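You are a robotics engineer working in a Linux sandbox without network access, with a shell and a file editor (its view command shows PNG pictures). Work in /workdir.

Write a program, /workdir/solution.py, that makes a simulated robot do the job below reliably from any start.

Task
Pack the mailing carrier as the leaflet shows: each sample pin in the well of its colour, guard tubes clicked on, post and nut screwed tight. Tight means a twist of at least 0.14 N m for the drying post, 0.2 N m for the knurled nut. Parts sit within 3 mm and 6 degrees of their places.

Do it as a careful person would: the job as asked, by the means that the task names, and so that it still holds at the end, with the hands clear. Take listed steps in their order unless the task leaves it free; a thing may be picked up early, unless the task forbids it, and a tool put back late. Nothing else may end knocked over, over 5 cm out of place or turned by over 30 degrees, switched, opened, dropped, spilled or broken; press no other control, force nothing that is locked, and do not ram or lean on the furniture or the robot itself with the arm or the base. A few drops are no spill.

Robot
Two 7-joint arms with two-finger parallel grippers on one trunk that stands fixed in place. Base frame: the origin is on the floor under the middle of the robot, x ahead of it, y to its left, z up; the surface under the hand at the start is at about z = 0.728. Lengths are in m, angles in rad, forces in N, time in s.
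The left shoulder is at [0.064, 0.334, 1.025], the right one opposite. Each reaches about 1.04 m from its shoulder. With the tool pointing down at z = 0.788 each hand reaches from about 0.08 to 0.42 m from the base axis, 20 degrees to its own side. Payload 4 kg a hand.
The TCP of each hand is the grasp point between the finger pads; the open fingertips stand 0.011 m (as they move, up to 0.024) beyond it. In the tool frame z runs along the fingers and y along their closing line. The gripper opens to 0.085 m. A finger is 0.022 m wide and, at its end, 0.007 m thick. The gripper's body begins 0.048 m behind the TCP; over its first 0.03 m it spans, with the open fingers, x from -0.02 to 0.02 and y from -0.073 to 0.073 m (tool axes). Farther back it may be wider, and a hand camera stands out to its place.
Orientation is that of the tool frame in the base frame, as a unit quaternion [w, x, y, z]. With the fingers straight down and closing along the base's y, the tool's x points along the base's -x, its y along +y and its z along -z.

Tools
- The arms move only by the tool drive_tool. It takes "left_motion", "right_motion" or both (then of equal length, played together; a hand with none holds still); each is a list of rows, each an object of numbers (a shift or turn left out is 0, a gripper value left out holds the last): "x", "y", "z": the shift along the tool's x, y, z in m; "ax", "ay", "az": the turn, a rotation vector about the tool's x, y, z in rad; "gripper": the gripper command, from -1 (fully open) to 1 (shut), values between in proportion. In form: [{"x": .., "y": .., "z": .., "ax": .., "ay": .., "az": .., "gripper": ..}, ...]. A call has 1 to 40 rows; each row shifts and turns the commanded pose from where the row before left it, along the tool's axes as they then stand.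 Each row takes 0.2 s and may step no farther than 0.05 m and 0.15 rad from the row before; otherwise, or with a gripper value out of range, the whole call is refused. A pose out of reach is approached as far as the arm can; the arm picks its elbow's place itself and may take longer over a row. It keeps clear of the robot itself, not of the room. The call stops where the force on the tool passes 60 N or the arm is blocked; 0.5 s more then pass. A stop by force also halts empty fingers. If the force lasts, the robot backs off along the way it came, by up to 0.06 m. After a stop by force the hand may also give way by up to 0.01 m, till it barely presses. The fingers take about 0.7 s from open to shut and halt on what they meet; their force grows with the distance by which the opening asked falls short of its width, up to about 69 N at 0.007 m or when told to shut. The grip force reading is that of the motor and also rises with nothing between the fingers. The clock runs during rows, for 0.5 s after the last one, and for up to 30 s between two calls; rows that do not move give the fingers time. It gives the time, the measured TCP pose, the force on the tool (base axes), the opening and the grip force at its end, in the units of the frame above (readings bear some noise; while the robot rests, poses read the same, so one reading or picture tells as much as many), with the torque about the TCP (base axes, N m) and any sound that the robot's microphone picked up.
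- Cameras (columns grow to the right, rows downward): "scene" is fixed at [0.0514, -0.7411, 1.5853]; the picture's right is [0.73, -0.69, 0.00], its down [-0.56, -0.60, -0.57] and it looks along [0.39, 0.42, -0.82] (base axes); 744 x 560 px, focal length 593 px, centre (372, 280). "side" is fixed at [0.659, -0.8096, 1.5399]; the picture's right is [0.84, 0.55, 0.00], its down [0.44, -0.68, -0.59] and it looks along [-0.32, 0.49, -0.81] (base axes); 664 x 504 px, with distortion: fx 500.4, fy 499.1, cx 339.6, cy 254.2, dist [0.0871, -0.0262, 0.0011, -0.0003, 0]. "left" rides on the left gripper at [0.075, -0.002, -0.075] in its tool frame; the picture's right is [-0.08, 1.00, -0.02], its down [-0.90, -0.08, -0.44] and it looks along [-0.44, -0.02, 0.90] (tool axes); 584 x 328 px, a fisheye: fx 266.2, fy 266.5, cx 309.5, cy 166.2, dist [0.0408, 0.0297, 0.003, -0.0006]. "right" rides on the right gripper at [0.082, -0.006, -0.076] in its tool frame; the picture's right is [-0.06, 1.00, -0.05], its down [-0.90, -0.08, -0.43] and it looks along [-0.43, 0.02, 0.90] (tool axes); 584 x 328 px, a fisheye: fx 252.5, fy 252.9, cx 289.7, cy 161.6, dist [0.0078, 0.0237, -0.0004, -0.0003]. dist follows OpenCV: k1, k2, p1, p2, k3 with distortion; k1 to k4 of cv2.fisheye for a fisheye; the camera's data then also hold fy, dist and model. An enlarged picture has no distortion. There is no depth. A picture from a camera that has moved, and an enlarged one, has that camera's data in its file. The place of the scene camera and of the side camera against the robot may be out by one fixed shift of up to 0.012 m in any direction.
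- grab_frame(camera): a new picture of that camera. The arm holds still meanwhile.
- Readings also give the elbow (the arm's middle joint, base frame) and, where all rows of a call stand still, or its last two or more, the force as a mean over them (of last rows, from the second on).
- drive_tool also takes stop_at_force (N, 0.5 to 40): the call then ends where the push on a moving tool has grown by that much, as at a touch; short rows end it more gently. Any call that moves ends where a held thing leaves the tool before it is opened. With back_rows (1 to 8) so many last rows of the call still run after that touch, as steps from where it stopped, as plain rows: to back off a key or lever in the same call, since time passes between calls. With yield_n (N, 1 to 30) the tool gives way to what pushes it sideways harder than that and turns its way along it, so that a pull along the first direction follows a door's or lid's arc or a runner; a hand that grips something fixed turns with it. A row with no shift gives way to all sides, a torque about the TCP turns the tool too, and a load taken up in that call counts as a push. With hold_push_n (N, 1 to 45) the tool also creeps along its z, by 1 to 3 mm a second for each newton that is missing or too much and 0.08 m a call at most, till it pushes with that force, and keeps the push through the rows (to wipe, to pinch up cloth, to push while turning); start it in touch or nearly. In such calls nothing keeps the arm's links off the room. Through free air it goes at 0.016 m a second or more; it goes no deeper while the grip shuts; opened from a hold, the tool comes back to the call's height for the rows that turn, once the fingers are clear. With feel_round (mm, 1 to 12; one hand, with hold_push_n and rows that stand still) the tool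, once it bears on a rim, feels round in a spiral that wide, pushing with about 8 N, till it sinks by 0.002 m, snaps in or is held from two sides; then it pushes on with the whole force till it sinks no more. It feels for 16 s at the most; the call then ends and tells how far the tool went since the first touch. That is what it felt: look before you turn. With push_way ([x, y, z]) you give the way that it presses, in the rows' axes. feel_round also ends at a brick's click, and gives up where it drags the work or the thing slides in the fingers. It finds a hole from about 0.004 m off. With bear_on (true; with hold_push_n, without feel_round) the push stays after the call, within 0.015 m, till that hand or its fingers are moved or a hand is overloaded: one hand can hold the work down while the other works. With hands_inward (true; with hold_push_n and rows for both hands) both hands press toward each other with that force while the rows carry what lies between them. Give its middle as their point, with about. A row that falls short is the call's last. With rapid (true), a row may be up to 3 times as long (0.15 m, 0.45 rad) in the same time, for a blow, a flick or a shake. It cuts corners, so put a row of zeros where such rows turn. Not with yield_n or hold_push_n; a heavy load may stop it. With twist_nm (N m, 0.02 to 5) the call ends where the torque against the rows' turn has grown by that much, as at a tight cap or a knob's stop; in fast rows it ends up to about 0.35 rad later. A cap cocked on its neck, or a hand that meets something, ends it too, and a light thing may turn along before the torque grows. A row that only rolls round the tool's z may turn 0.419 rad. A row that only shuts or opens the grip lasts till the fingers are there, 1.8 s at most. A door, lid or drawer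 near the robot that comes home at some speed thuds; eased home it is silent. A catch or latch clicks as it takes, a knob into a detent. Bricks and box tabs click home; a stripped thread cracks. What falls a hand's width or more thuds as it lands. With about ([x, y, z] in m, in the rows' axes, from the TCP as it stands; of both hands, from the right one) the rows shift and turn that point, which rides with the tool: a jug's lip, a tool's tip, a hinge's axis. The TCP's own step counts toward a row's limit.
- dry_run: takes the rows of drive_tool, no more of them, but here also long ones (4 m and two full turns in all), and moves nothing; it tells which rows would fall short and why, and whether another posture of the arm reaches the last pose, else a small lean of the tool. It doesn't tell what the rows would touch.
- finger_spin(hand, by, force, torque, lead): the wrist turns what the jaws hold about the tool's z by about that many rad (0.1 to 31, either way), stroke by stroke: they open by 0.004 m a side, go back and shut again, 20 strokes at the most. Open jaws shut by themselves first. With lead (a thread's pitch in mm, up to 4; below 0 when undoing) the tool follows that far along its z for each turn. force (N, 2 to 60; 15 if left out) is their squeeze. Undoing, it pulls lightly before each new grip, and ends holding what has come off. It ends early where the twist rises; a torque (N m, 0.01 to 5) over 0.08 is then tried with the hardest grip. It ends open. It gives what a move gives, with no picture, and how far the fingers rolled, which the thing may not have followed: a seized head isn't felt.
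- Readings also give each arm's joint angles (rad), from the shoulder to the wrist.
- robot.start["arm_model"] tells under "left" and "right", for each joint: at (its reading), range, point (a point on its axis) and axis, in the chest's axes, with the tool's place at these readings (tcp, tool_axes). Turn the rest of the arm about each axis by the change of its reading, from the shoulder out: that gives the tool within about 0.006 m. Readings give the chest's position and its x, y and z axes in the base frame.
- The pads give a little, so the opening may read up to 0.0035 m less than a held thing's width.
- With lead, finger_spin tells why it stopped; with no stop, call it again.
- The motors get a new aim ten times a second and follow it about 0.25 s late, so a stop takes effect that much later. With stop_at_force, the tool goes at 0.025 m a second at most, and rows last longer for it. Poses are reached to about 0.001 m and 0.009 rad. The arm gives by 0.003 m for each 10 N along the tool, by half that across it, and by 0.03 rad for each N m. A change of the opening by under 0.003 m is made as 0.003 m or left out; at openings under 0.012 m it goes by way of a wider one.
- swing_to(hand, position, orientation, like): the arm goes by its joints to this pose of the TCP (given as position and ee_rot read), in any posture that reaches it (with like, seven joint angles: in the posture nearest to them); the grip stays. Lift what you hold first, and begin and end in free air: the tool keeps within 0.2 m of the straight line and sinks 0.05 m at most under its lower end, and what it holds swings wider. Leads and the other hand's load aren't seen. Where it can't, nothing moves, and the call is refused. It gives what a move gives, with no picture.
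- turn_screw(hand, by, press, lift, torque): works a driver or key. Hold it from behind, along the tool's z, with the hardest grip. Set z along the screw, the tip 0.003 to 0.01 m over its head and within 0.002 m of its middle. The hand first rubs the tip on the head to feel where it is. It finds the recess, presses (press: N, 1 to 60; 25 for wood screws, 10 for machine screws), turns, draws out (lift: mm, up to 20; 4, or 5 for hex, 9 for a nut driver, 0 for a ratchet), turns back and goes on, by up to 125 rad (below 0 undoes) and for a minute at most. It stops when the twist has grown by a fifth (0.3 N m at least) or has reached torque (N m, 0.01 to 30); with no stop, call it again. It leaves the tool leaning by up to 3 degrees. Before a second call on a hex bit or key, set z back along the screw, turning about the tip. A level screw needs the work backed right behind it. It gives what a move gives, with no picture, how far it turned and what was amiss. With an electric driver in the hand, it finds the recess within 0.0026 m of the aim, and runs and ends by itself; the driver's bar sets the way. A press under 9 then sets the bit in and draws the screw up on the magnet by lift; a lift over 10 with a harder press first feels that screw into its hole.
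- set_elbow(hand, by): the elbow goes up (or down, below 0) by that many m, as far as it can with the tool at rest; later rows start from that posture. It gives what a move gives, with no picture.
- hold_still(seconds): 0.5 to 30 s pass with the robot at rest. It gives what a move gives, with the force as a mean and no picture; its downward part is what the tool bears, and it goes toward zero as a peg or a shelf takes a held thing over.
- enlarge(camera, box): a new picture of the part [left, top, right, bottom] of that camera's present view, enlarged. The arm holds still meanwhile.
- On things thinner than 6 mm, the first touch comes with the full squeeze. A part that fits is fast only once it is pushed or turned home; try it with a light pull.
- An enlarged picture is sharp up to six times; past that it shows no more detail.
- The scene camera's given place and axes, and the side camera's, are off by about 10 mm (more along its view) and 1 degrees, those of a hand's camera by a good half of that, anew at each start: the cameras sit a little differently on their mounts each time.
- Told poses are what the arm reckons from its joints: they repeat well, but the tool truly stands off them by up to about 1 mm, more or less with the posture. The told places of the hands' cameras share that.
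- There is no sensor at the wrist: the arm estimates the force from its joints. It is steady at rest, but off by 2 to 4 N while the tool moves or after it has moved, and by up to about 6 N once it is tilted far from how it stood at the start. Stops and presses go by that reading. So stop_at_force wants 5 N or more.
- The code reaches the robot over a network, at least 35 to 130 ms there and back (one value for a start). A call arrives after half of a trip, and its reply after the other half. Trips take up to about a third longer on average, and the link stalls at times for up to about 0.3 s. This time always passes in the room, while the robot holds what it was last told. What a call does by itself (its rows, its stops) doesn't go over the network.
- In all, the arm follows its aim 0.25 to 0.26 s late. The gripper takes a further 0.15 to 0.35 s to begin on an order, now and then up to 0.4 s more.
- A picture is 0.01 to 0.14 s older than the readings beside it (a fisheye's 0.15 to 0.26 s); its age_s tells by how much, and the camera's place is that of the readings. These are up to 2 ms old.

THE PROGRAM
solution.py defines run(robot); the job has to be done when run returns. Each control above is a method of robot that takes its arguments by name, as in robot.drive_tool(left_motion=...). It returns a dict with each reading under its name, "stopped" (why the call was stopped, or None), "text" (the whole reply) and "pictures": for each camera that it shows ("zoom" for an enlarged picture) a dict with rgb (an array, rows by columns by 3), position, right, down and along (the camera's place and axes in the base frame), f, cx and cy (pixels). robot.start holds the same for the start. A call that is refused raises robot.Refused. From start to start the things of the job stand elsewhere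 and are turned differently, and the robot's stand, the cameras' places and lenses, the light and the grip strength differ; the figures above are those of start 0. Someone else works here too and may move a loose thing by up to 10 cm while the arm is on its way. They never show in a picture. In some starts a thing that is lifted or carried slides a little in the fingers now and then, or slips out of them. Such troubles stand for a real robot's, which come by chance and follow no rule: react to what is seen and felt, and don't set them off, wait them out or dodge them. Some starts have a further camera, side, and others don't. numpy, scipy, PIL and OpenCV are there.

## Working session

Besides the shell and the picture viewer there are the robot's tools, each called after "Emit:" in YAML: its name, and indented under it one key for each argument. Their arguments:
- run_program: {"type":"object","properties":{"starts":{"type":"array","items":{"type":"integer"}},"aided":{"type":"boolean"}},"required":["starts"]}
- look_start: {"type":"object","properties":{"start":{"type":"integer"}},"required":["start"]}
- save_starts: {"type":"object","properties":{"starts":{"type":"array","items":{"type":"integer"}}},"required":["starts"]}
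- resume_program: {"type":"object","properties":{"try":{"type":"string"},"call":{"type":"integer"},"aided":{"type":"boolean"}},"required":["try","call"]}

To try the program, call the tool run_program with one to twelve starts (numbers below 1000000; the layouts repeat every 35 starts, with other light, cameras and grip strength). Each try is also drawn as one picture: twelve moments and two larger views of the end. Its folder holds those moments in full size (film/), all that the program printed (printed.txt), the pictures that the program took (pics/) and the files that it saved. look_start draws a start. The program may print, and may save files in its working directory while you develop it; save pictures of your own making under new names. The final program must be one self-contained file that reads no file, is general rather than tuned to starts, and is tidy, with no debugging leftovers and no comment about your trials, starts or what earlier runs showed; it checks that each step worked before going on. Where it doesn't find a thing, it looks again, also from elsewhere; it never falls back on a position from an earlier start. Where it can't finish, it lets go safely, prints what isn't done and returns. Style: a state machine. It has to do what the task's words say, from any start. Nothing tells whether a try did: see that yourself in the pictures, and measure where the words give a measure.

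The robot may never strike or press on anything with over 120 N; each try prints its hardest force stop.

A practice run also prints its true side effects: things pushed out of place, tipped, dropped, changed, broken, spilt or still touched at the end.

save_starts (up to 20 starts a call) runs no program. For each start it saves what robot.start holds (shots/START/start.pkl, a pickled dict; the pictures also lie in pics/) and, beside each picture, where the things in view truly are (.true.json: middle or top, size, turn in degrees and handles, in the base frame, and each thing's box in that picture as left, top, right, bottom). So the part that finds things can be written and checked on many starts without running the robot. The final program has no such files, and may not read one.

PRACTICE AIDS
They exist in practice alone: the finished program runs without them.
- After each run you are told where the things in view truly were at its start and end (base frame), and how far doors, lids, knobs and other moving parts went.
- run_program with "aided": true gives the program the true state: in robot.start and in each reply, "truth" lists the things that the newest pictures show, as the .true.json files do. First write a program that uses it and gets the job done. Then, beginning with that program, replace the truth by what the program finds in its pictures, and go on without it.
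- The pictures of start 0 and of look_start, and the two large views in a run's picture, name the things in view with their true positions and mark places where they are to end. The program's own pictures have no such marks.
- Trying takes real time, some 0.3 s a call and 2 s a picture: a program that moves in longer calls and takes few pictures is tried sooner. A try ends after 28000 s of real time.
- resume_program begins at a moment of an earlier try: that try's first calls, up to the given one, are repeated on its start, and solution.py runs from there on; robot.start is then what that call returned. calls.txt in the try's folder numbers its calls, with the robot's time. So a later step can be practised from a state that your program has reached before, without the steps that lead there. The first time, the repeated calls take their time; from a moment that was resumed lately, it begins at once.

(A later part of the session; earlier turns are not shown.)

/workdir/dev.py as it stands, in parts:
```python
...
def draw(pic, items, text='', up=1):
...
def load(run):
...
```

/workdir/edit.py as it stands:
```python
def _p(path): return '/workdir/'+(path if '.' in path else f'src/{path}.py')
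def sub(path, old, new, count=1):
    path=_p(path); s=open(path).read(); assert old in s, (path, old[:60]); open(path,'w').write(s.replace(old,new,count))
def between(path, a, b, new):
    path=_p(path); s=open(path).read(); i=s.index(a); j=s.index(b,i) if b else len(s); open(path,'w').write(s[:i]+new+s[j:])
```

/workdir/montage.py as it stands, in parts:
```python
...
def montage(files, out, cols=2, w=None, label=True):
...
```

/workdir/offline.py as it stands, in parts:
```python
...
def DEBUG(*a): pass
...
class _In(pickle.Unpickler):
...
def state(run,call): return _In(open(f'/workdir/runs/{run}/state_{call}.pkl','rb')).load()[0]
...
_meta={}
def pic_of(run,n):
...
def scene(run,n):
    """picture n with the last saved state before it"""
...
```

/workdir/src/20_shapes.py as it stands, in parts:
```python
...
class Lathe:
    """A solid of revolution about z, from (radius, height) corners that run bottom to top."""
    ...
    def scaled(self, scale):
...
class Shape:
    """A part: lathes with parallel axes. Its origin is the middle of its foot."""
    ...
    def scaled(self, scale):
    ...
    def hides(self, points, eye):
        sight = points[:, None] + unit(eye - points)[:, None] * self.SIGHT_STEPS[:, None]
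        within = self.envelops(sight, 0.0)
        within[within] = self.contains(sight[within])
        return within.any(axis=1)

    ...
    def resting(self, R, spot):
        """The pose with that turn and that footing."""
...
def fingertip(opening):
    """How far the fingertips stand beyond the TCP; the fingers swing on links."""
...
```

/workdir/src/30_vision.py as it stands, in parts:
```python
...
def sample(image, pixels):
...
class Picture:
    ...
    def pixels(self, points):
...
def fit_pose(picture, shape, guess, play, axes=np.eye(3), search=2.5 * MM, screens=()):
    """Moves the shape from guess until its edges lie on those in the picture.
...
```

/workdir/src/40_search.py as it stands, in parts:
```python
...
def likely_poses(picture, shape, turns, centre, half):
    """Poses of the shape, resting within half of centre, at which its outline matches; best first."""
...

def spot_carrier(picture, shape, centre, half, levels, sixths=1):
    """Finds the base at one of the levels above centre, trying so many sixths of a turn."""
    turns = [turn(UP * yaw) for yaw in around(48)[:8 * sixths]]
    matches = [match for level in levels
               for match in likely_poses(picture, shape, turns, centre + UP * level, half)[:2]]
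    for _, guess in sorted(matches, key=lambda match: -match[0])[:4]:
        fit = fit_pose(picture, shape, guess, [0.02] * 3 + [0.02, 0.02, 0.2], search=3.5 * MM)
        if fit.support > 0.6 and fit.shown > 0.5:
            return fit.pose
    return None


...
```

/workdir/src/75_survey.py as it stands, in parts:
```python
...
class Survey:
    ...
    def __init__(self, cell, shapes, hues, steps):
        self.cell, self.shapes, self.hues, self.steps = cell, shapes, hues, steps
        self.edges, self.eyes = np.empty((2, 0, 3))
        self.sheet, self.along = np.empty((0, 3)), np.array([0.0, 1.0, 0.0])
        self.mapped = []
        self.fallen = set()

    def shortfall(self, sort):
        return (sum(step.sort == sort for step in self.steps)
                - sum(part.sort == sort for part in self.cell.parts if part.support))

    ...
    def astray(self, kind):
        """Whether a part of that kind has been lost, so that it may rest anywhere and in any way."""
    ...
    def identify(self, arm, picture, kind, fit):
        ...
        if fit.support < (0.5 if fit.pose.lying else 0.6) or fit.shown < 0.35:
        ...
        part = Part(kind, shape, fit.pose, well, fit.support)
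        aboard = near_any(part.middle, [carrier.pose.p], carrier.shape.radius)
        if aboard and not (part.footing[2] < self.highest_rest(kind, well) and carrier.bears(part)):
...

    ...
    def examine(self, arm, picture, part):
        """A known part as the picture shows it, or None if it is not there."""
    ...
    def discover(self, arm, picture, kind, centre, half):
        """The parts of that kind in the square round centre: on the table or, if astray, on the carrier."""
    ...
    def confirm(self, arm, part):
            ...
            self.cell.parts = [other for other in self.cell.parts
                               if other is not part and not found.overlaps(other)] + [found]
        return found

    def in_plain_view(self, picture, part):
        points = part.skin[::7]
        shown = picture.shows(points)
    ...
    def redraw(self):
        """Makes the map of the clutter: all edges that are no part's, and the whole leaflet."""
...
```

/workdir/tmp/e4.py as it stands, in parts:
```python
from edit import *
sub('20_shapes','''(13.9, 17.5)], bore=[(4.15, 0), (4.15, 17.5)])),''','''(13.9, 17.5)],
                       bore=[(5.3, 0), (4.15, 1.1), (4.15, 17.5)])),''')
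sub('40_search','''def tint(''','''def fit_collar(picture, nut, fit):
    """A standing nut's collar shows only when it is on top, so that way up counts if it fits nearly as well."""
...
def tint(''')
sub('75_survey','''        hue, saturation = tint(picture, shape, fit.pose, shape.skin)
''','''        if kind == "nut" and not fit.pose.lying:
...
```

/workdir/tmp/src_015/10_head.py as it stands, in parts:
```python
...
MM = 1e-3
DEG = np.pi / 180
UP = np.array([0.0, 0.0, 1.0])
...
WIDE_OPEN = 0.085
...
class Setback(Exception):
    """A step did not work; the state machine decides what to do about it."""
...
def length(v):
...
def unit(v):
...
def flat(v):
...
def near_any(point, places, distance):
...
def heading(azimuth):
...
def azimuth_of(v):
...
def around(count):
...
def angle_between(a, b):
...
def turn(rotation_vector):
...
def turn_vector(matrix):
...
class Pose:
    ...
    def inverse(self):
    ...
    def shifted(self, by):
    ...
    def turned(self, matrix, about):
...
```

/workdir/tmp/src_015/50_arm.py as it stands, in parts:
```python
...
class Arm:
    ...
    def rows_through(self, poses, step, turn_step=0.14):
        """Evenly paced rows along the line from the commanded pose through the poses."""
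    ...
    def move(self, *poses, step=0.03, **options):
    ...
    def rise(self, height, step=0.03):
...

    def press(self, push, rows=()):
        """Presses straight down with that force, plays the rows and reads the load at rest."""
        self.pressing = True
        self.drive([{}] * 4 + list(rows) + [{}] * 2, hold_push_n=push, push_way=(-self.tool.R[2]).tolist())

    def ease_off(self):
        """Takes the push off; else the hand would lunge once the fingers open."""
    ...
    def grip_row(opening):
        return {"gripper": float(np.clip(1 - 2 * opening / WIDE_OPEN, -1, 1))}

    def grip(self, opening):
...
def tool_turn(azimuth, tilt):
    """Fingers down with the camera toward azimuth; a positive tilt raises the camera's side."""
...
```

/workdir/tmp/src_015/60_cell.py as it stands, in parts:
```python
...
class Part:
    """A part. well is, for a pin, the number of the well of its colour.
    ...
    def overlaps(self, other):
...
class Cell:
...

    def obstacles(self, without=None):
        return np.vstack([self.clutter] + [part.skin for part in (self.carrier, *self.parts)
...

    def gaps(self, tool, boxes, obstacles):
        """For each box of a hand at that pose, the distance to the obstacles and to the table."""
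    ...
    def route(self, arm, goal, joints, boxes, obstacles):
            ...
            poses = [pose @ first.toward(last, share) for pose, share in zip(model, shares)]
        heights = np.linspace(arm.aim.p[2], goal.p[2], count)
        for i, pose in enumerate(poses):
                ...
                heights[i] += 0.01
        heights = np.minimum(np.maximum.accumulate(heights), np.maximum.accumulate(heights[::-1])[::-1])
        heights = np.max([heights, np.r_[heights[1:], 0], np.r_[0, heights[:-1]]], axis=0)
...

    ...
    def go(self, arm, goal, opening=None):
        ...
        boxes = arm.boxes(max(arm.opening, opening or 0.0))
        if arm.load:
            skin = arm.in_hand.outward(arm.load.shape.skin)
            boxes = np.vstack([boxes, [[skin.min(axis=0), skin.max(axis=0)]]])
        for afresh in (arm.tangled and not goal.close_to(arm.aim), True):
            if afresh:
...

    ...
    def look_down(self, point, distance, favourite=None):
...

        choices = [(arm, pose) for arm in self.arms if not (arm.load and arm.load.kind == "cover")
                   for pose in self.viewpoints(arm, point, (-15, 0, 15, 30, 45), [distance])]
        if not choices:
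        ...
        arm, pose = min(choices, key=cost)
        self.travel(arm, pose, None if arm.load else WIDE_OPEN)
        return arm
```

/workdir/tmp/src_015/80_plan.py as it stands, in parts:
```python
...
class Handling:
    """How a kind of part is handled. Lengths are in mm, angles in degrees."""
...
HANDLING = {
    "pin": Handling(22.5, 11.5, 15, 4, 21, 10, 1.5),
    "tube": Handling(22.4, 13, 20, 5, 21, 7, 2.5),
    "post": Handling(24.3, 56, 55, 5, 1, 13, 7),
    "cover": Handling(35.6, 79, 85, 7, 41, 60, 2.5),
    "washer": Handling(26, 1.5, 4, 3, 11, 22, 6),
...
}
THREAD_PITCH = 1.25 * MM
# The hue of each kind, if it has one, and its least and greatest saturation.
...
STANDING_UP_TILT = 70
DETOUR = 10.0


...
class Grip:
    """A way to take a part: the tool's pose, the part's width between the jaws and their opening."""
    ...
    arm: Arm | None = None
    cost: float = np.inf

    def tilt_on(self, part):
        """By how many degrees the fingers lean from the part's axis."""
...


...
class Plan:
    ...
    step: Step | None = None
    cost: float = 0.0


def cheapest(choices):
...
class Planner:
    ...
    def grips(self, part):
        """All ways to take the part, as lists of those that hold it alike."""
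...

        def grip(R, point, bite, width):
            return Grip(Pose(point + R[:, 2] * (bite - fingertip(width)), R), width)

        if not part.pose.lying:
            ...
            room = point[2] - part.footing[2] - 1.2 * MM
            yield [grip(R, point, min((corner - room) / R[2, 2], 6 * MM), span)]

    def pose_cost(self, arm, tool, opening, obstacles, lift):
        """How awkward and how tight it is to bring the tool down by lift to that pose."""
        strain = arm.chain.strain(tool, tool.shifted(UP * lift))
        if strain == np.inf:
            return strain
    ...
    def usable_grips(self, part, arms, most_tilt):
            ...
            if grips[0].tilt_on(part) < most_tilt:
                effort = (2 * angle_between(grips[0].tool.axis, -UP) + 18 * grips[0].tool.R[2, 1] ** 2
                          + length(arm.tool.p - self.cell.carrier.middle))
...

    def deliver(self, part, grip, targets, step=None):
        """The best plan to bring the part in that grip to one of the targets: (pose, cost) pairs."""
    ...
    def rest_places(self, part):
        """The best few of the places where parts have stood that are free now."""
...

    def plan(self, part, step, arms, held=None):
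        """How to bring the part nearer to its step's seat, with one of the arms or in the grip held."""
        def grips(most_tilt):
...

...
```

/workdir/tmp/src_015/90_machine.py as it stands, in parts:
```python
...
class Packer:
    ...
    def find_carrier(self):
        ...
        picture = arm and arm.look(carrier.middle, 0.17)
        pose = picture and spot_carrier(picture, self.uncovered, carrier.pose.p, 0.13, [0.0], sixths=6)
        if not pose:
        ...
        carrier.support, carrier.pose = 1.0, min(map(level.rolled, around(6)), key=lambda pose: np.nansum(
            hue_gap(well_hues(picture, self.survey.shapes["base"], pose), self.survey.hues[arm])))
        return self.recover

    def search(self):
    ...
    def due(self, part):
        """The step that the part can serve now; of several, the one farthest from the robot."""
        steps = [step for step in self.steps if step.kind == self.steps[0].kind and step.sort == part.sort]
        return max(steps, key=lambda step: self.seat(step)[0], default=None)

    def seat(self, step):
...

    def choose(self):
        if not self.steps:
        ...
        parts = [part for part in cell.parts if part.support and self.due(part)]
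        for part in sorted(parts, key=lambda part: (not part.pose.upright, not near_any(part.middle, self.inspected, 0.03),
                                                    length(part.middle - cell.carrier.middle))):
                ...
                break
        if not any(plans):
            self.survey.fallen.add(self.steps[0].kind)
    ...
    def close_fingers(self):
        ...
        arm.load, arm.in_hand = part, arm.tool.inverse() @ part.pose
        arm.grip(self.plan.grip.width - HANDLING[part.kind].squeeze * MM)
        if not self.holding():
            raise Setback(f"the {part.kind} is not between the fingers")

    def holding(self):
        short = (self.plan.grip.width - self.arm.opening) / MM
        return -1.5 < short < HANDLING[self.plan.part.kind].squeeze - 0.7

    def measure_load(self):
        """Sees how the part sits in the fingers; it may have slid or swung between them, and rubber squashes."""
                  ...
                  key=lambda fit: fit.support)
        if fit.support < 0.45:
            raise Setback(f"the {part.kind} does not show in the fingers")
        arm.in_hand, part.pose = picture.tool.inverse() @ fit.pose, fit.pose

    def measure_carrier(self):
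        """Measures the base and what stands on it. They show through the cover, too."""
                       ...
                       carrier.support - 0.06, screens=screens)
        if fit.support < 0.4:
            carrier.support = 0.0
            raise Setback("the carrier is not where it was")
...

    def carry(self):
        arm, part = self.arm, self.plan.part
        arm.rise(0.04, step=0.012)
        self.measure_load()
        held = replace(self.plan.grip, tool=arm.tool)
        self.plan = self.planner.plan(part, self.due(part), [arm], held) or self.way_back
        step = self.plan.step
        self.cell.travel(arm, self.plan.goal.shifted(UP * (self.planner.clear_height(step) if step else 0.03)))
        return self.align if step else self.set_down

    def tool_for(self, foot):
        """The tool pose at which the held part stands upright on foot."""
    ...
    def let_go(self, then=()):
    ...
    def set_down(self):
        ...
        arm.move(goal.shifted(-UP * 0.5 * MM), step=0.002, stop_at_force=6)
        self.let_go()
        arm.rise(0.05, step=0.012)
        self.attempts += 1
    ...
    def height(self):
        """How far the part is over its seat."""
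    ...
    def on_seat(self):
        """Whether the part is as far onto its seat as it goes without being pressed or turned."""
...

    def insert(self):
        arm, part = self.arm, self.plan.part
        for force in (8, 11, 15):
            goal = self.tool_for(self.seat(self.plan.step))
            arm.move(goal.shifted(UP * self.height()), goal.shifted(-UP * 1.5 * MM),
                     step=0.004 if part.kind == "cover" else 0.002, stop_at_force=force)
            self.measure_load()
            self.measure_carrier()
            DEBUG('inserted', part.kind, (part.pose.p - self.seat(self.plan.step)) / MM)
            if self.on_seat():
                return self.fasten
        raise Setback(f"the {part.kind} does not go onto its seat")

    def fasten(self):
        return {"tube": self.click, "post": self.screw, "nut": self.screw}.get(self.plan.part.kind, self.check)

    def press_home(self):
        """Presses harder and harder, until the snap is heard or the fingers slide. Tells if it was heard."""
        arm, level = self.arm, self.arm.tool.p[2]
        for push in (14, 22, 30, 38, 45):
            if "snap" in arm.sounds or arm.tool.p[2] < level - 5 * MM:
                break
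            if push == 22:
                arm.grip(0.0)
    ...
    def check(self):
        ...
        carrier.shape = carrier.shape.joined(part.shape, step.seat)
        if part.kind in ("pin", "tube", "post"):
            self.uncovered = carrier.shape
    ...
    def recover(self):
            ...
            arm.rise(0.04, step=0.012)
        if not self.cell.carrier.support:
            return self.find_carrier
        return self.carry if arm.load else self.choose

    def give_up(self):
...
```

Emit:
resume_program:
  try: "015_start39"
  call: 329

```text
start 39: the program ran to its end; ended at 778 s after 292 calls; force stops 0; side effects: mc sample yellow is still touched; picture: runs/016_start39/film.png
truly, at the start (base frame, m): carrier base middle [0.563, -0.004, 0.75], turned -53.0 degrees; red sample pin middle [0.459, 0.224, 0.756], turned 89.0 degrees; yellow sample pin middle [0.528, -0.15, 0.756], turned 145.0 degrees; green sample pin middle [0.685, 0.076, 0.756], turned -18.0 degrees; blue sample pin middle [0.298, 0.001, 0.756], turned -92.0 degrees; orange sample pin middle [0.47, -0.098, 0.756], turned 46.0 degrees; purple sample pin middle [0.588, 0.199, 0.756], turned -159.0 degrees; carrier cover middle [0.836, -0.184, 0.781], turned -169.0 degrees; sealing washer middle [0.372, -0.016, 0.738], turned -38.0 degrees; guard tube middle [0.754, -0.04, 0.745], turned -151.0 degrees; guard tube middle [0.65, -0.187, 0.756], turned 48.0 degrees; guard tube middle [0.752, -0.292, 0.756], turned 174.0 degrees; guard tube middle [0.396, -0.142, 0.745], turned -162.0 degrees; guard tube middle [0.559, -0.199, 0.745], turned 20.0 degrees; guard tube middle [0.624, -0.369, 0.745], turned -68.0 degrees; drying post middle [0.531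, 0.143, 0.804], turned -120.0 degrees
truly, at the end (base frame, m): carrier base middle [0.563, -0.004, 0.75], turned -54.0 degrees; red sample pin middle [0.459, 0.224, 0.756], turned 89.0 degrees; yellow sample pin middle [0.545, -0.046, 0.796], turned -133.0 degrees; green sample pin middle [0.59, -0.04, 0.777], turned -38.0 degrees; blue sample pin middle [0.298, 0.001, 0.756], turned -92.0 degrees; orange sample pin middle [0.581, 0.038, 0.777], turned 86.0 degrees; purple sample pin middle [0.588, 0.199, 0.756], turned -159.0 degrees; carrier cover middle [0.836, -0.184, 0.781], turned -169.0 degrees; sealing washer middle [0.372, -0.016, 0.738], turned -38.0 degrees; guard tube middle [0.754, -0.04, 0.745], turned -151.0 degrees; guard tube middle [0.65, -0.187, 0.756], turned 48.0 degrees; guard tube middle [0.752, -0.292, 0.756], turned 174.0 degrees; guard tube middle [0.396, -0.142, 0.745], turned -162.0 degrees; guard tube middle [0.559, -0.199, 0.745], turned 20.0 degrees; guard tube middle [0.624, -0.369, 0.745], turned -68.0 degrees; drying post middle [0.531, 0.143, 0.804], turned -120.0 degrees
feel2 7.4 -> 0.1 t 20.5 moved 0.3 0.0
circ.8 7.7 -> 7.8 t 6.9 moved 0.1 0.0
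twist 7.4 -> 0.4 t 6.3 moved 0.1 0.0
circ1.5 7.6 -> 2.3 t 6.7 moved 0.3 0.2
in in in in in rock 7.3 -> 0.3 t 6.7 moved 0.1 0.0
in feel2 7.5 -> 0.2 t 20.7 moved 0.2 0.2
in in in in in in in in in in in in circ.8 7.1 -> 0.1 t 6.8 moved 0.4 0.1
twist 7.3 -> -0.0 t 6.5 moved 0.1 0.0
sim 778.0 calls 621 real 512 {'hold_still': 78, 'enlarge': 93, 'drive_tool': 327} cpu 16
```

```bash
cd /workdir && cat > tmp/t13.py <<'E'
exec(open('/workdir/offline.py').read())
class Glare:
    def __init__(s,p): s.p=p; s.m=cv2.erode(p.rgb.min(axis=2),np.ones((5,5)))
    def hides(s,points,eye): return sample(s.m,s.p.pixels(points)[None])[0]>246
import re
ims=[]
for run in ('015_start42','015_start37','014_start8'):
    ns=[]; on=False
    for l in open(f'/workdir/runs/{run}/spy.txt'):
        if '# plan cover' in l: on=True
        if '# plan nut' in l: break
        m=re.search(r'fit measure_carrier pic (\d+)',l)
        if on and m and int(m[1]) not in ns: ns.append(int(m[1]))
    for n in ns[:6]:
        pic=pic_of(run,n); f=[f for f in _meta[run][0][1]['fits'] if f['n']==n][0]; sh=Shape(*[Lathe(*l,scale=1.0) for l in f['lathes']]); g=Pose(*f['guess'])
        fl=[f for f in _meta[run][0][1]['fits'] if f['n']==n-1]; fl=max(fl,key=lambda f:f['support']); k=sh.lathes[0].radius/0.06995
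        knob=[Part('k',Shape(Lathe([(17.8,77.4),(17.8,93)])).scaled(k),Pose(*fl['pose']))] if fl['lathes'][0][0][0,0]>0.05 and len(fl['lathes'])==1 else []
        r=[fit_pose(pic,sh,g,[5*MM,5*MM,2*MM,1e-5,1e-5,.1],screens=s) for s in ([],[Glare(pic)],[Glare(pic)]+knob)]
        wrong=max(fit_pose(pic,sh,g.shifted(d),[5*MM,5*MM,2*MM,1e-5,1e-5,.1],screens=[Glare(pic)]+knob).support for d in np.vstack([heading(around(6))*q for q in (.025,.05)]))
        print(run,n,[(round(x.support,2),round(x.shown,2)) for x in r],(r[2].pose.p-g.p)/MM,'wrong',round(wrong,2))
        if n==ns[0]: ims.append(draw(pic,[(sh,r[2].pose)],str(n)))
run='015_start42'
for n in (497,498,499):
    P,pic,arm=scene(run,n); sh=P.uncovered; c=P.cell.carrier.pose
    L=likely_poses(pic,sh,[turn(UP*y) for y in around(48)],c.p,0.13)
    print(n,[(round(float(s),2),np.round((g.p-c.p)/MM)[:2],round(fit_pose(pic,sh,g,[0.02]*3+[.02,.02,.2],search=3.5*MM).support,2)) for s,g in L[:3]], fit_pose(pic,sh,c,[5*MM,5*MM,2*MM,1e-5,1e-5,.1]).support)
montage(ims[:3],'/workdir/tmp/fits.png',3,440)
E
python3 tmp/t13.py
```

```text
015_start42 496 [(0.3, 0.91), (0.36, 0.77), (0.36, 0.76)] [ 0.898 -1.404  0.747] wrong 0.18
015_start42 506 [(0.33, 0.91), (0.37, 0.82), (0.37, 0.81)] [-0.786  0.525 -0.083] wrong 0.2
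015_start42 510 [(0.36, 0.92), (0.39, 0.84), (0.4, 0.83)] [-0.569  0.343 -0.172] wrong 0.2
015_start42 514 [(0.34, 0.91), (0.37, 0.8), (0.37, 0.79)] [-0.508  0.676  0.049] wrong 0.2
015_start37 406 [(0.5, 0.98), (0.52, 0.95), (0.52, 0.95)] [-0.281 -0.13  -0.019] wrong 0.17
015_start37 408 [(0.48, 0.91), (0.5, 0.88), (0.55, 0.79)] [0.021 0.111 0.078] wrong 0.16
015_start37 410 [(0.53, 0.78), (0.54, 0.76), (0.63, 0.6)] [ 0.097 -0.043 -0.127] wrong 0.2
015_start37 411 [(0.61, 0.93), (0.64, 0.89), (0.64, 0.89)] [-0.141 -0.062 -0.206] wrong 0.18
015_start37 455 [(0.53, 1.0), (0.53, 0.98), (0.53, 0.98)] [0.3   0.3   0.781] wrong 0.15
015_start37 457 [(0.51, 1.0), (0.52, 0.98), (0.52, 0.98)] [-0.177 -0.235  0.043] wrong 0.15
014_start8 312 [(0.47, 0.98), (0.47, 0.98), (0.47, 0.98)] [-0.367 -0.297  0.027] wrong 0.14
014_start8 314 [(0.46, 0.92), (0.46, 0.92), (0.5, 0.82)] [-0.05   0.266 -0.078] wrong 0.14
014_start8 316 [(0.55, 0.78), (0.55, 0.78), (0.63, 0.62)] [ 0.089 -0.359 -0.161] wrong 0.15
014_start8 317 [(0.57, 0.94), (0.59, 0.9), (0.59, 0.9)] [0.149 0.055 0.241] wrong 0.15
014_start8 324 [(0.56, 0.95), (0.56, 0.95), (0.56, 0.95)] [ 0.076  0.131 -0.016] wrong 0.16
014_start8 326 [(0.51, 0.93), (0.51, 0.93), (0.51, 0.93)] [-0.053  0.028  0.056] wrong 0.15
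497 [(0.59, array([ 0., -1.]), 0.58)] 0.5615744142791596
498 [(0.6, array([ 0., -1.]), 0.6), (0.34, array([ 0., 44.]), 0.29)] 0.5679331017996534
499 [(0.61, array([ 1., -1.]), 0.59), (0.35, array([ 0., 44.]), 0.31)] 0.5708672913233817
```

View /workdir/tmp/fits.png

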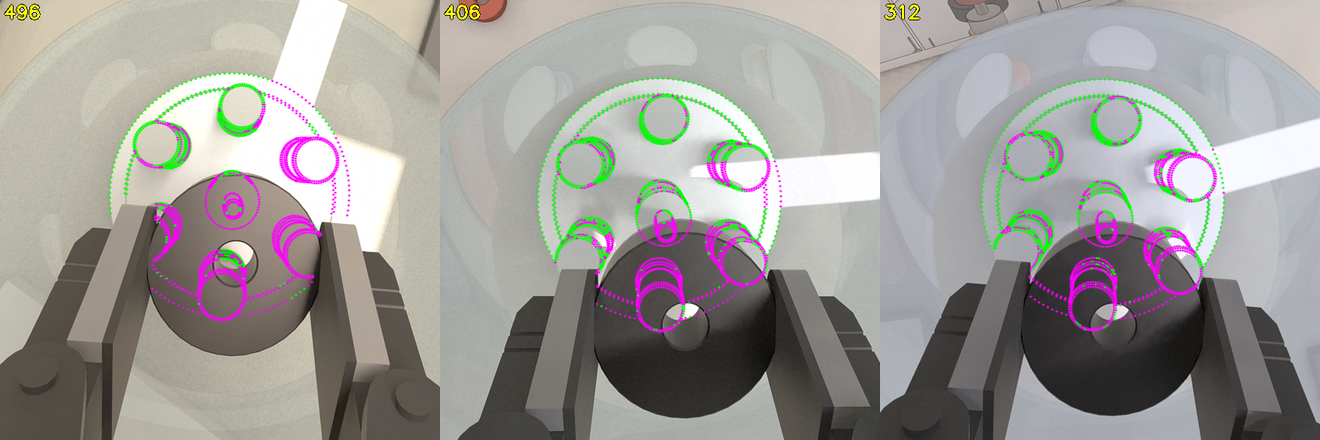

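```bash
cd /workdir && cat > tmp/e5.py <<'E'
from edit import *
sub('20_shapes','''        sight = points[:, None] + unit(eye - points)[:, None] * self.SIGHT_STEPS[:, None]
''','''        ways = unit(eye - points)
        clear = np.maximum(((self.middle - points) * ways).sum(axis=1) - self.reach, 0.0)
        sight = points[:, None] + ways[:, None] * (clear[:, None] + self.SIGHT_STEPS)[..., None]
''')
sub('40_search','levels, sixths=1):','levels, sixths=1, least_support=0.6):')
sub('40_search','if fit.support > 0.6 and fit.shown > 0.5:','if fit.support > least_support and fit.shown > 0.5:')
# low carry
between('60_cell','        heights = np.linspace(arm.aim.p[2]','        heights = np.minimum(np.maximum.acc','''        ends = arm.aim.p[2], goal.p[2]
        heights = np.full(count, min(ends)) if arm.load else np.linspace(*ends, count)

        def blocked(pose):
            from_end = min(length(flat(pose.p - end.p)) + 0.1 * length(turn_vector(end.R.T @ pose.R))
                           + max(end.p[2] - pose.p[2], 0.0) for end in (arm.aim, goal))
            margin = min(0.02, 0.4 * from_end)
            return margin > 0.5 * MM and np.min(self.gaps(pose, boxes, obstacles)) < margin

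        for i, pose in enumerate(poses):
            while blocked(Pose(flat(pose.p) + UP * heights[i], pose.R)):
                heights[i] += 0.01
        heights[[0, -1]] = np.maximum(heights[[0, -1]], ends)
''')
sub('60_cell','''    def obstacles(self''','''    def aboard(self, part):
        return near_any(part.middle, [self.carrier.pose.p], self.carrier.shape.radius)

    def obstacles(self''')
sub('75_survey','''aboard = near_any(part.middle, [carrier.pose.p], carrier.shape.radius)''','aboard = self.cell.aboard(part)')
# doubts
sub('75_survey','''        self.mapped = []
''','''        self.mapped, self.refuted = [], []
''')
sub('75_survey','''    def shortfall(self, sort):''','''    def doubts(self, part):
        """How often a close look has shown nothing where that part seems to be."""
        return sum(other.kind == part.kind and other.pose.axis @ part.pose.axis > 0.9
                   and near_any(other.middle, [part.middle], 8 * MM) for other in self.refuted)

    def shortfall(self, sort):''')
sub('75_survey','for part in self.cell.parts if part.support))','for part in self.cell.parts if part.support and not self.doubts(part)))')
sub('75_survey','''not found.overlaps(other)] + [found]
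''','''not found.overlaps(other)] + [found]
            self.refuted = [other for other in self.refuted if not found.overlaps(other)]
        else:
            self.refuted.append(part)
''')
# planner
sub('80_plan','''    cost: float = np.inf

    def tilt_on''','''    cost: float = 0.0

    def tilt_on''')
sub('80_plan','''        def grip(R, point, bite, width):
            return Grip(Pose(point + R[:, 2] * (bite - fingertip(width)), R), width)
''','''        def grip(R, point, bite, width, cost=0.0):
            return Grip(Pose(point + R[:, 2] * (bite - fingertip(width)), R), width, cost=cost)
''')
sub('80_plan','''6 * MM), span)]
''','''6 * MM), span)]
        for aside, bite in itertools.product(np.radians([0, -13, 13, -26, 26, -40, 40]), (4 * MM, 0.5 * MM, -1.5 * MM)):
            yield [grip(tool_turn(azimuth_of(axis) + aside + half_turn, 0.0), pinch + axis * along, bite,
                        width * (1 + 0.25 * abs(aside)), MAKESHIFT + 8 * abs(aside) - bite / MM)
                   for half_turn in (0, np.pi) for along in (0, -5 * MM, 5 * MM)]
''')
sub('80_plan','DETOUR = 10.0\n','''DETOUR = 10.0  # the cost of setting a part down on its way
MAKESHIFT = 25.0  # the cost of a shallow or skew grip, for a part that lies hemmed in
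''')
sub('80_plan','''effort = (2 * angle_between''','''effort = (grips[0].cost + 2 * angle_between''')
sub('80_plan','''    def plan(self''','''    def put_away(self, part, held):
        """How to set the part down on a free place as it is held."""
        return self.deliver(part, held, [(part.shape.resting(turn(UP * yaw) @ part.pose.R, place), 0.25 * rank)
                                         for rank, place in enumerate(self.rest_places(part)) for yaw in around(12)])

    def plan(self''')
# machine
M='90_machine'
sub(M,'[0.0], sixths=6)','[0.0], 6, 0.42)')
sub(M,'''        steps = [step for step in self.steps if step.kind == self.steps[0].kind and step.sort == part.sort]
        return max(steps, key''','''        def vacant(step):
            seated = replace(part, pose=Pose(self.seat(step), np.eye(3)))
            return not any(other.support and other is not part and other.overlaps(seated) for other in self.cell.parts)

        steps = [step for step in self.steps if step.kind == self.steps[0].kind and step.sort == part.sort]
        return max(filter(vacant, steps), key''')
between(M,'        for part in sorted(parts, key=lambda part: (not part.pose.upright','        if not any(plans)','''        for part in sorted(parts, key=self.precedence):
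            plans.append(self.planner.plan(part, self.due(part), cell.arms))
            if plans[-1] and (cell.aboard(part) or plans[-1].cost < (0.5 if part.pose.upright else 1.6) * DETOUR):
                break
''')
sub(M,'''    def choose(self):''','''    def precedence(self, part):
        return (self.survey.doubts(part), not self.cell.aboard(part), not part.pose.upright,
                not near_any(part.middle, self.inspected, 0.03), length(part.middle - self.cell.carrier.middle))

    def choose(self):''')
sub(M,'''        short = (self.plan.grip.width - self.arm.opening) / MM
        return -1.5 < short < HANDLING[self.plan.part.kind].squeeze - 0.7
''','''        return self.arm.squeeze > 3 and abs(self.arm.opening - self.plan.grip.width) < 0.4 * self.plan.grip.width
''')
sub(M,'''        arm.grip(self.plan.grip.width - HANDLING[part.kind].squeeze * MM)
''','''        arm.grip(self.plan.grip.width - HANDLING[part.kind].squeeze * MM)
        if arm.squeeze < 4 or (arm.squeeze < 15 and part.kind != "washer"):
            arm.grip(arm.opening - (HANDLING[part.kind].squeeze + 2) * MM)
''')
sub(M,'''        if fit.support < 0.45:
            raise Setback(f"the {part.kind} does not show in the fingers")''','''        if fit.support < 0.45:
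            part.support = 0.0
            raise Setback(f"the {part.kind} does not show in the fingers")''')
sub(M,'''        if fit.support < 0.4:
            carrier.support''','''        if fit.support < (0.4 if self.plan.part.kind in UNDER_COVER else 0.25):
            carrier.support''')
sub(M,'''in ("pin", "tube", "post"):''','in UNDER_COVER:')
sub('80_plan','THREAD_PITCH =','UNDER_COVER = ("pin", "tube", "post")\nTHREAD_PITCH =')
between(M,'    def carry(self):','        step = self.plan.step\n','''    def carry(self):
        """Brings the part toward its seat; if it or the carrier has been lost from sight, to a free place."""
        arm, part = self.arm, self.plan.part
        arm.rise(0.04, step=0.012)
        step = part.support and self.cell.carrier.support and self.due(part)
        if step:
            self.measure_load()
        part.pose, held = arm.tool @ arm.in_hand, replace(self.plan.grip, tool=arm.tool)
        self.plan = ((step and self.planner.plan(part, step, [arm], held))
                     or self.planner.put_away(part, held) or self.way_back)
''')
between(M,'        self.measure_load()\n        goal = self.tool_for(footing)','        self.let_go()\n        arm.rise(0.05','''        if part.support:
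            self.measure_load()
        part.pose = arm.tool @ arm.in_hand
        goal = self.tool_for(footing) if part.pose.upright else arm.tool.shifted(UP * (footing - part.footing))
        if arm.move(goal.shifted(UP * 0.012), step=0.005, stop_at_force=8):
            arm.move(goal.shifted(-UP * 0.5 * MM), step=0.002, stop_at_force=6)
''')
between(M,'    def insert(self):','    def fasten','''    def insert(self):
        """Lowers the part onto its seat. Where it catches on a rim, it is wiggled or felt in."""
        arm, part = self.arm, self.plan.part
        for coax in (self.wiggle, self.wiggle, arm.feel_in):
            part.pose, goal = arm.tool @ arm.in_hand, self.tool_for(self.seat(self.plan.step))
            arm.move(goal.shifted(UP * self.height()), goal.shifted(-UP * 1.5 * MM),
                     step=0.004 if part.kind == "cover" else 0.002, stop_at_force=8)
            part.pose = arm.tool @ arm.in_hand
            if not self.on_seat():
                coax()
                arm.ease_off()
            self.measure_load()
            self.measure_carrier()
            DEBUG('inserted', part.kind, (part.pose.p - self.seat(self.plan.step)) / MM)
            if self.on_seat():
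                return self.fasten
        raise Setback(f"the {part.kind} does not go onto its seat")

    def wiggle(self):
        arm, foot = self.arm, self.plan.part.pose.p
        arm.press(8, arm.rows_through([arm.aim.turned(turn(UP * angle), foot) for angle in (0.11, -0.11, 0)], 0.01, 0.06))

''')
sub('50_arm','''    def press(self, push, rows=()):''','''    def press(self, push, rows=(), **options):''')
sub('50_arm','''push_way=(-self.tool.R[2]).tolist())
''','''push_way=(-self.tool.R[2]).tolist(), **options)

    def feel_in(self):
        self.press(12, feel_round=3)
''')
sub(M,'''        if not self.cell.carrier.support:
            return self.find_carrier
        return self.carry if arm.load else self.choose
''','''        if arm.load:
            return self.carry
        return self.choose if self.cell.carrier.support or not self.steps else self.find_carrier
''')
sub(M,'''self.survey.hues[arm])))
        return self.recover''','''self.survey.hues[arm])))
        return self.choose''')
sub('60_cell',''' for arm in self.arms if not (arm.load and arm.load.kind == "cover")
''',''' for arm in self.arms
''')
sub('60_cell','None if arm.load else WIDE_OPEN','WIDE_OPEN')
E
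python3 -c "exec(open('tmp/e5.py').read())"; grep -h -E "close_fingers/grip" runs/01[1-5]_*/spy.txt | sed -E 's/.* w ([0-9.]+) ([0-9.]+).*/\1 \2/' | awk '{k=int($2/5)*5; h[k]++} END{for(k=0;k<80;k+=5) printf "%d:%d ", k, h[k]; print ""}'; grep -h -E "drive_tool" runs/01[1-5]_*/spy.txt | grep -E "let_go|look_down" | sed -E 's/.* w ([0-9.]+) ([0-9.]+).*/\1 \2/' | awk '{k=int($2); h[k]++} END{for(k=0;k<12;k+=1) printf "%d:%d ", k, h[k]; print ""}'
```

```text
0:2 5:10 10:1 15:51 20:76 25:124 30:259 35:62 40:13 45:19 50:18 55:10 60:0 65:0 70:1 75:0 
0:2936 1:0 2:0 3:0 4:0 5:0 6:0 7:0 8:0 9:0 10:0 11:0 
```

```bash
cd /workdir && python3 -c "
from edit import *
sub('80_plan','Handling(26, 1.5, 4, 3,','Handling(26, 1.5, 4, 4,')
sub('offline.py','''def state(run,call): return _In(open(f'/workdir/runs/{run}/state_{call}.pkl','rb')).load()[0]''','''def state(run,call):
    P=_In(open(f'/workdir/runs/{run}/state_{call}.pkl','rb')).load()[0]
    if P.survey and not hasattr(P.survey,'refuted'): P.survey.refuted=[]
    return P''')
sub('hooks.py','        P.find_base = getattr(P, name)\n','        P.find_base = getattr(P, name); P.survey.__dict__.setdefault(\'refuted\', [])\n')
" && cat > tmp/t14.py <<'E'
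exec(open('/workdir/offline.py').read())
T={35:(83,(.424,-.251,.748)),38:(92,(.612,.073,.755)),40:(125,(.539,-.129,.727)),43:(77,(.656,-.135,.772)),45:(103,(.521,.077,.737)),46:(118,(.441,.211,.74))}
def show(p): return p and f"{p.grip.arm.side} tilt {np.arcsin(p.grip.tool.R[2,0])/DEG:.0f} roll {np.arcsin(p.grip.tool.R[2,1])/DEG:.0f} w {p.grip.opening*1e3:.0f} cost {p.grip.cost:.1f} {p.cost:.1f} goal tilt {angle_between(p.goal.axis,-UP)/DEG:.0f} -> axis {(p.goal@p.grip.tool.inverse()@p.part.pose).axis}"
def chain(P,f):
    for i in range(4):
        t=time.time(); p=P.planner.plan(f,P.due(f),P.cell.arms); print('   ',show(p),round(time.time()-t,1),flush=True)
        if not p or p.step: break
        f.pose=p.goal@p.grip.tool.inverse()@f.pose
for s in map(int,sys.argv[1:]):
    if s==37:
        P,pic,arm=scene('015_start37',478); old=P.plan.part; f=P.survey.examine(arm,pic,old); P.cell.parts=[f]; print(s,f.pose.axis,f.support); chain(P,f); continue
    n,c=T[s]; P,pic,arm=scene(f'015_start{s}',n); S=P.survey; S.fallen|={'pin'}
    for a in P.cell.arms: a.load=None
    f=max(filter(None,S.discover(arm,pic,'pin',np.array(c),0.025)),key=lambda f:f.support)
    P.cell.parts=[p for p in P.cell.parts if p.sort!=f.sort]+[f]; S.redraw(); print(s,f.middle,f.pose.axis,round(f.support,2)); chain(P,f)
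E
export OMP_NUM_THREADS=1; (python3 tmp/t14.py 35 38 40 > tmp/a.txt 2>&1 &  python3 tmp/t14.py 43 45 46 37 > tmp/b.txt 2>&1; wait); cat tmp/a.txt tmp/b.txt
```

```text
Traceback (most recent call last):
  File "/workdir/tmp/t14.py", line 14, in <module>
    f=max(filter(None,S.discover(arm,pic,'pin',np.array(c),0.025)),key=lambda f:f.support)
ValueError: max() iterable argument is empty
43 [ 0.656 -0.135  0.772] [ 0.827 -0.431 -0.36 ] 0.65
    right tilt 0 roll 0 w 35 cost 1.2 26.0 goal tilt 21 -> axis [-0.309  0.951 -0.   ] 2.0
    left tilt -29 roll 0 w 35 cost 3.0 14.2 goal tilt 61 -> axis [-0. -0.  1.] 0.2
    right tilt -0 roll -0 w 35 cost 0.7 1.5 goal tilt 0 -> axis [-0. -0.  1.] 0.9
45 [0.521 0.077 0.738] [ 0.872 -0.489 -0.   ] 0.76
    right tilt -29 roll 17 w 28 cost 9.5 35.9 goal tilt 30 -> axis [-0.309 -0.951 -0.   ] 3.4
    left tilt -29 roll 0 w 34 cost 2.3 16.6 goal tilt 61 -> axis [-0. -0.  1.] 0.2
    left tilt -0 roll 0 w 34 cost 0.6 1.5 goal tilt 0 -> axis [-0.  0.  1.] 0.4
46 [0.441 0.211 0.741] [0.103 0.995 0.   ] 0.55
    left tilt -35 roll 0 w 35 cost 2.5 14.3 goal tilt 55 -> axis [ 0. -0.  1.] 0.2
    right tilt -0 roll 0 w 35 cost 0.7 1.7 goal tilt 0 -> axis [-0.  0.  1.] 0.6
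37 [-0. -0. -1.] 0.7579227810109981
    left tilt -37 roll -0 w 40 cost 2.6 26.5 goal tilt 53 -> axis [ 0.309 -0.951 -0.   ] 5.8
    right tilt -35 roll 0 w 40 cost 1.9 13.3 goal tilt 55 -> axis [0. 0. 1.] 0.3
    right tilt -0 roll -0 w 40 cost 1.4 2.3 goal tilt 0 -> axis [ 0. -0.  1.] 0.3
```

```bash
cd /workdir && python3 -c "
from edit import *
sub('75_survey','and not carrier.overlaps(part))','and (self.astray(kind) or not carrier.overlaps(part)))')
" && export OMP_NUM_THREADS=1; (python3 tmp/t14.py 35 40 > tmp/a.txt 2>&1 &  python3 tmp/t14.py 38 > tmp/b.txt 2>&1; wait); cat tmp/a.txt tmp/b.txt;  (python3 falltest.py 35 38 39 40 41 > tmp/a.txt 2>&1 &  python3 falltest.py 43 44 45 46 > tmp/b.txt 2>&1; wait); cat tmp/a.txt tmp/b.txt | tr -d "'," | grep -v "s  \[\]"
```

```text
35 [ 0.422 -0.25   0.743] [-0.993 -0.091 -0.074] 0.65
    left tilt -29 roll -17 w 35 cost 5.8 33.3 goal tilt 26 -> axis [-1.  0. -0.] 1.8
    left tilt -35 roll 0 w 35 cost 4.3 17.1 goal tilt 55 -> axis [-0. -0.  1.] 0.2
    right tilt -10 roll 0 w 35 cost 1.2 1.9 goal tilt 10 -> axis [-0. -0.  1.] 0.5
40 [ 0.538 -0.129  0.727] [ 1.    -0.017 -0.   ] 0.68
    right tilt -29 roll 0 w 34 cost 2.5 14.8 goal tilt 61 -> axis [-0. -0.  1.] 0.1
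    right tilt 0 roll 0 w 34 cost 0.6 1.4 goal tilt 0 -> axis [-0. -0.  1.] 0.7
38 [0.612 0.074 0.756] [-0.531  0.767  0.361] 0.76
    right tilt 0 roll 0 w 36 cost 29.0 42.8 goal tilt 69 -> axis [-0. -0.  1.] 1.4
    left tilt 0 roll 0 w 36 cost 0.5 1.4 goal tilt 0 -> axis [0. 0. 1.] 0.6
35 80 9s IN [(T1 424 -250 751 0.63 -0.1)]
35 82 9s IN [(T1 423 -252 743 0.52 -0.2)]
35 83 10s IN [(T1 422 -250 743 0.65 -0.1)]
38 89 10s IN [(T0 612 73 755 0.77 0.4)]
38 90 10s IN [(T0 612 73 755 0.76 0.4) (1 612 116 782 0.75 1.0)]
38 91 10s IN [(0 621 60 750 0.59 -0.4)]
38 92 11s IN [(T0 612 74 756 0.76 0.4)]
40 125 9s IN [(T4 539 -129 729 0.68 -0.0)]
40 126 8s IN [(T4 540 -130 728 0.71 0.0)]
40 133 9s IN [(T4 539 -129 730 0.65 -0.0)]
43 77 10s IN [(T3 656 -135 772 0.65 -0.4)]
43 78 8s IN [(T3 657 -135 773 0.67 -0.3)]
43 79 10s IN [(T3 656 -135 772 0.65 -0.4)]
44 79 9s  [(0 773 97 737 0.52 -0.0)]
45 101 8s IN [(T0 521 77 737 0.63 -0.0)]
45 103 8s IN [(T0 521 77 738 0.76 -0.0)]
45 104 8s IN [(T0 521 77 738 0.6 -0.0)]
46 118 3s IN [(T5 441 211 741 0.55 0.0)]
46 119 3s IN [(T5 441 211 742 0.51 0.0)]
46 120 2s IN []
46 124 3s IN []
```

```bash
cd /workdir && grep -h "# mouth" runs/015_start*/spy.txt | awk '{print $(NF-1), int($NF*2)/2}' | sort -k1,1 -k2,2n | uniq -c | awk '{printf "%s/%s:%s ", $2,$3,$1}'; echo; grep "DROP capdown" runs/015_start*/spy.txt; for s in 36 37 42; do echo "== $s"; grep -E "# (twist|idle)" runs/015_start$s/spy.txt | sed -E 's/.*# idle .*\] /\nidle /; s/.*# twist ([-0-9.]+) dragged ([0-9.]+) slid ([-0-9.]+) push ([0-9]+)/\1(\2)/' | tr '\n' ' '; echo; done; for s in 35 36 37 42; do tail -1 runs/015_start$s/printed.txt | cut -c1-40; done
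```

```text
False/0:10 False/0.5:18 False/1:6 False/1.5:6 False/2:2 False/2.5:1 False/4:2 False/4.5:3 False/5:4 False/5.5:1 False/6:2 False/7:1 False/7.5:1 False/8:1 False/8.5:2 False/9:4 False/9.5:1 False/10:2 False/10.5:1 False/11:1 False/12:3 False/12.5:3 False/13:1 False/13.5:1 False/14.5:2 False/15:1 False/15.5:2 False/17.5:1 False/18.5:2 False/19:2 False/20:2 False/21:2 False/21.5:1 False/22.5:1 False/23.5:2 False/24:1 False/24.5:1 False/29:1 False/29.5:2 False/31:2 False/31.5:1 False/33:1 False/41:1 True/0:4 True/0.5:14 True/1:10 True/1.5:1 True/2:1 True/2.5:2 True/3:1 True/4.5:2 True/5:2 True/5.5:6 True/6:5 True/6.5:2 True/7:3 True/7.5:1 True/8:1 True/8.5:1 True/9:6 True/9.5:1 True/10:2 True/10.5:2 True/11:2 True/11.5:4 True/12:2 True/12.5:2 True/13:1 True/13.5:3 True/14:3 True/14.5:4 True/15:2 True/16:1 True/16.5:1 True/17:2 True/17.5:1 True/18:2 True/20.5:2 True/21:1 True/23.5:1 True/25.5:1 True/26:2 True/32:1 True/34:1 True/35:1 
== 36
 idle -0.0 -0.13(0.02) -0.04(0.07) -0.07(0.05) 0.17(0.07) 0.01(0.08) 0.18(0.04) 0.2(0.04) 0.47(7.76) 
== 37
 idle -0.13 -0.04(0.02) 0.08(0.02) 0.04(0.04) 0.07(0.08) 0.16(0.0) -0.05(0.02) 0.0(0.18) 0.06(0.01) -0.1(0.02) 0.07(0.0) -0.04(0.0) 0.06(0.03) 0.12(0.04) 0.38(0.03) 0.38(0.04)  idle 0.12 0.14(0.08) 0.25(0.07) 0.45(0.1) 0.36(0.01) 
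== 42
 idle -0.16 -0.06(0.05) -0.05(0.04) -0.05(0.09) -0.15(0.04) -0.02(0.05) -0.02(0.01) 0.06(0.13) 0.02(0.11) -0.06(0.09) -0.15(0.08) 0.09(0.14) 0.15(0.02) 0.84(4.48) 
sim 1543.1 calls 728 real 3447 {'drive_t
sim 4072.9 calls 1671 real 7100 {'drive_
sim 2789.9 calls 1673 real 4977 {'drive_
sim 2696.9 calls 1445 real 5346 {'drive_
```

```bash
cd /workdir && for s in 37:769 37:946 42:904 42:611; do n=${s%:*}; c=${s#*:}; echo "== $s"; python3 log.py 015_start$n $((c-14)) $((c+8)) | grep -E "DROP|SETB|scan pic|# plan|fit approach|set_down/let" | cut -c1-150 | tail -12; done; cut -c1-70 runs/015_start36/printed.txt | head
```

```text
== 37:769
 # plan tube None [ 670. -224. 757.] [ .92 -.4 0. ] right tilt 0 w 45 cost .9 24.1 to [.512 -.076 .765] cpu 3.56
 # plan tube None [ 532. -268. 747.] [.84 .54 0. ] right tilt -29 w 34 cost 2.2 13.7 to [.528 -.077 .765] cpu .14
 # plan tube None [ 533. -268. 742.] [.84 .54 0. ] right tilt -29 w 34 cost 2.4 13.9 to [.528 -.077 .765] cpu .15
 # fit approach pic 286 sup .47 shown 1.0 moved [1.88 1.14 3.12] deg .71
 # fit approach pic 286 sup .93 shown 1.0 moved [-2.06 -2.34 -3.76] deg 2.44
 # SETBACK the tube is not where it was
 # scan pic 287 gone [(tu (533 -268 742) .0)] new [(tu (489 -272 760) .63) (tu (533 -268 742) .74)] missing 0
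 # plan tube None [ 489. -272. 760.] [0. 0. 1.] right tilt 0 w 34 cost .8 1.8 to [.653 .027 .813] cpu .28
 # scan pic 288 gone [(tu (489 -272 760) .63)] new [] missing 0
 # plan tube None [ 670. -168. 746.] [ .67 -.74 0. ] right tilt 0 w 45 cost 1.4 25.0 to [.512 -.076 .765] cpu 3.56
 # plan tube None [ 670. -224. 757.] [ .92 -.4 0. ] right tilt 0 w 45 cost 1.0 24.4 to [.512 -.076 .765] cpu 3.74
 # plan tube None [ 533. -268. 744.] [.84 .54 0. ] right tilt -29 w 34 cost 2.4 13.9 to [.528 -.077 .765] cpu .16
== 37:946
 # plan tube None [ 517. -100. 755.] [ .44 -.89 -.08] right tilt -35 w 34 cost 1.9 13.1 to [.529 -.077 .765] cpu .21
 # fit approach pic 334 sup .25 shown 1.0 moved [ 1.13 -1.22 .99] deg .8
 # fit approach pic 334 sup .31 shown 1.0 moved [-.48 2.51 -3.53] deg .84
 # fit approach pic 334 sup .5 shown 1.0 moved [-2.93 4.93 -8.05] deg .54
 # fit approach pic 334 sup .74 shown 1.0 moved [-2.68 5.32 -4.38] deg 3.31
 # fit approach pic 334 sup .79 shown 1.0 moved [ .44 2.82 -4.04] deg 3.2
 # fit approach pic 334 sup .82 shown 1.0 moved [-1.56 2.87 -4.07] deg 3.3
 # SETBACK the tube is not where it was
 # scan pic 335 gone [(tu (517 -100 755) .0)] new [(tu (516 -100 761) .65)] missing 0
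 # plan tube None [ 516. -100. 761.] [ .45 -.9 -0. ] right tilt -35 w 34 cost 2.0 13.0 to [.529 -.077 .767] cpu .21
 # scan pic 336 gone [(tu (516 -100 761) .65)] new [(tu (519 -101 744) .64)] missing 0
 # plan tube None [ 519. -101. 744.] [ .46 -.89 0. ] right tilt -29 w 34 cost 1.7 13.0 to [.529 -.077 .765] cpu .22
== 42:904
 # plan tube None [ 575. -115. 748.] [.67 .74 .08] right tilt 0 w 34 cost .6 24.1 to [.374 -.024 .753] cpu 4.46
 # plan tube None [ 443. -142. 731.] [ .7 -.71 -0. ] right tilt -29 w 34 cost 1.5 12.8 to [.494 -.023 .754] cpu .13
 # plan tube None [ 575. -115. 748.] [.67 .74 .08] right tilt 0 w 34 cost .7 24.3 to [.374 -.024 .753] cpu 4.56
 # plan tube None [ 443. -142. 731.] [ .7 -.71 -0. ] right tilt -29 w 34 cost 1.7 12.9 to [.494 -.023 .754] cpu .12
 # plan tube None [ 441. -139. 724.] [ .7 -.71 -0. ] right tilt -29 w 34 cost 1.8 13.1 to [.494 -.023 .754] cpu .13
 # fit approach pic 359 sup .39 shown 1.0 moved [-.25 .02 -.08] deg .28
 # SETBACK the tube is not where it was
 # scan pic 360 gone [(tu (441 -139 724) .0)] new [(tu (444 -142 728) .63)] missing 0
 # plan tube None [ 575. -115. 748.] [.67 .74 .08] right tilt 0 w 34 cost .8 24.3 to [.374 -.024 .753] cpu 4.46
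 # plan tube None [ 444. -142. 728.] [ .7 -.71 -0. ] right tilt -29 w 34 cost 1.8 13.0 to [.494 -.023 .754] cpu .12
 # plan tube None [ 575. -115. 748.] [.67 .74 .08] right tilt 0 w 34 cost .7 24.2 to [.374 -.024 .753] cpu 4.5
 # plan tube None [ 444. -142. 728.] [ .7 -.71 -0. ] right tilt -29 w 34 cost 1.7 13.0 to [.494 -.023 .754] cpu .13
== 42:611
 # SETBACK there is no pin that can be taken
carry: [287] dropped on purpose
carry: [521] dropped on purpose
carry: [741] dropped on purpose
carry: [1003] dropped on purpose
choose: [1238] there is no cover that can be taken
choose: [1616] there is no cover that can be taken
Traceback (most recent call last):
  File "solution.py", line 2109, in run
    try: main(P)
         ~~~~^^^
```

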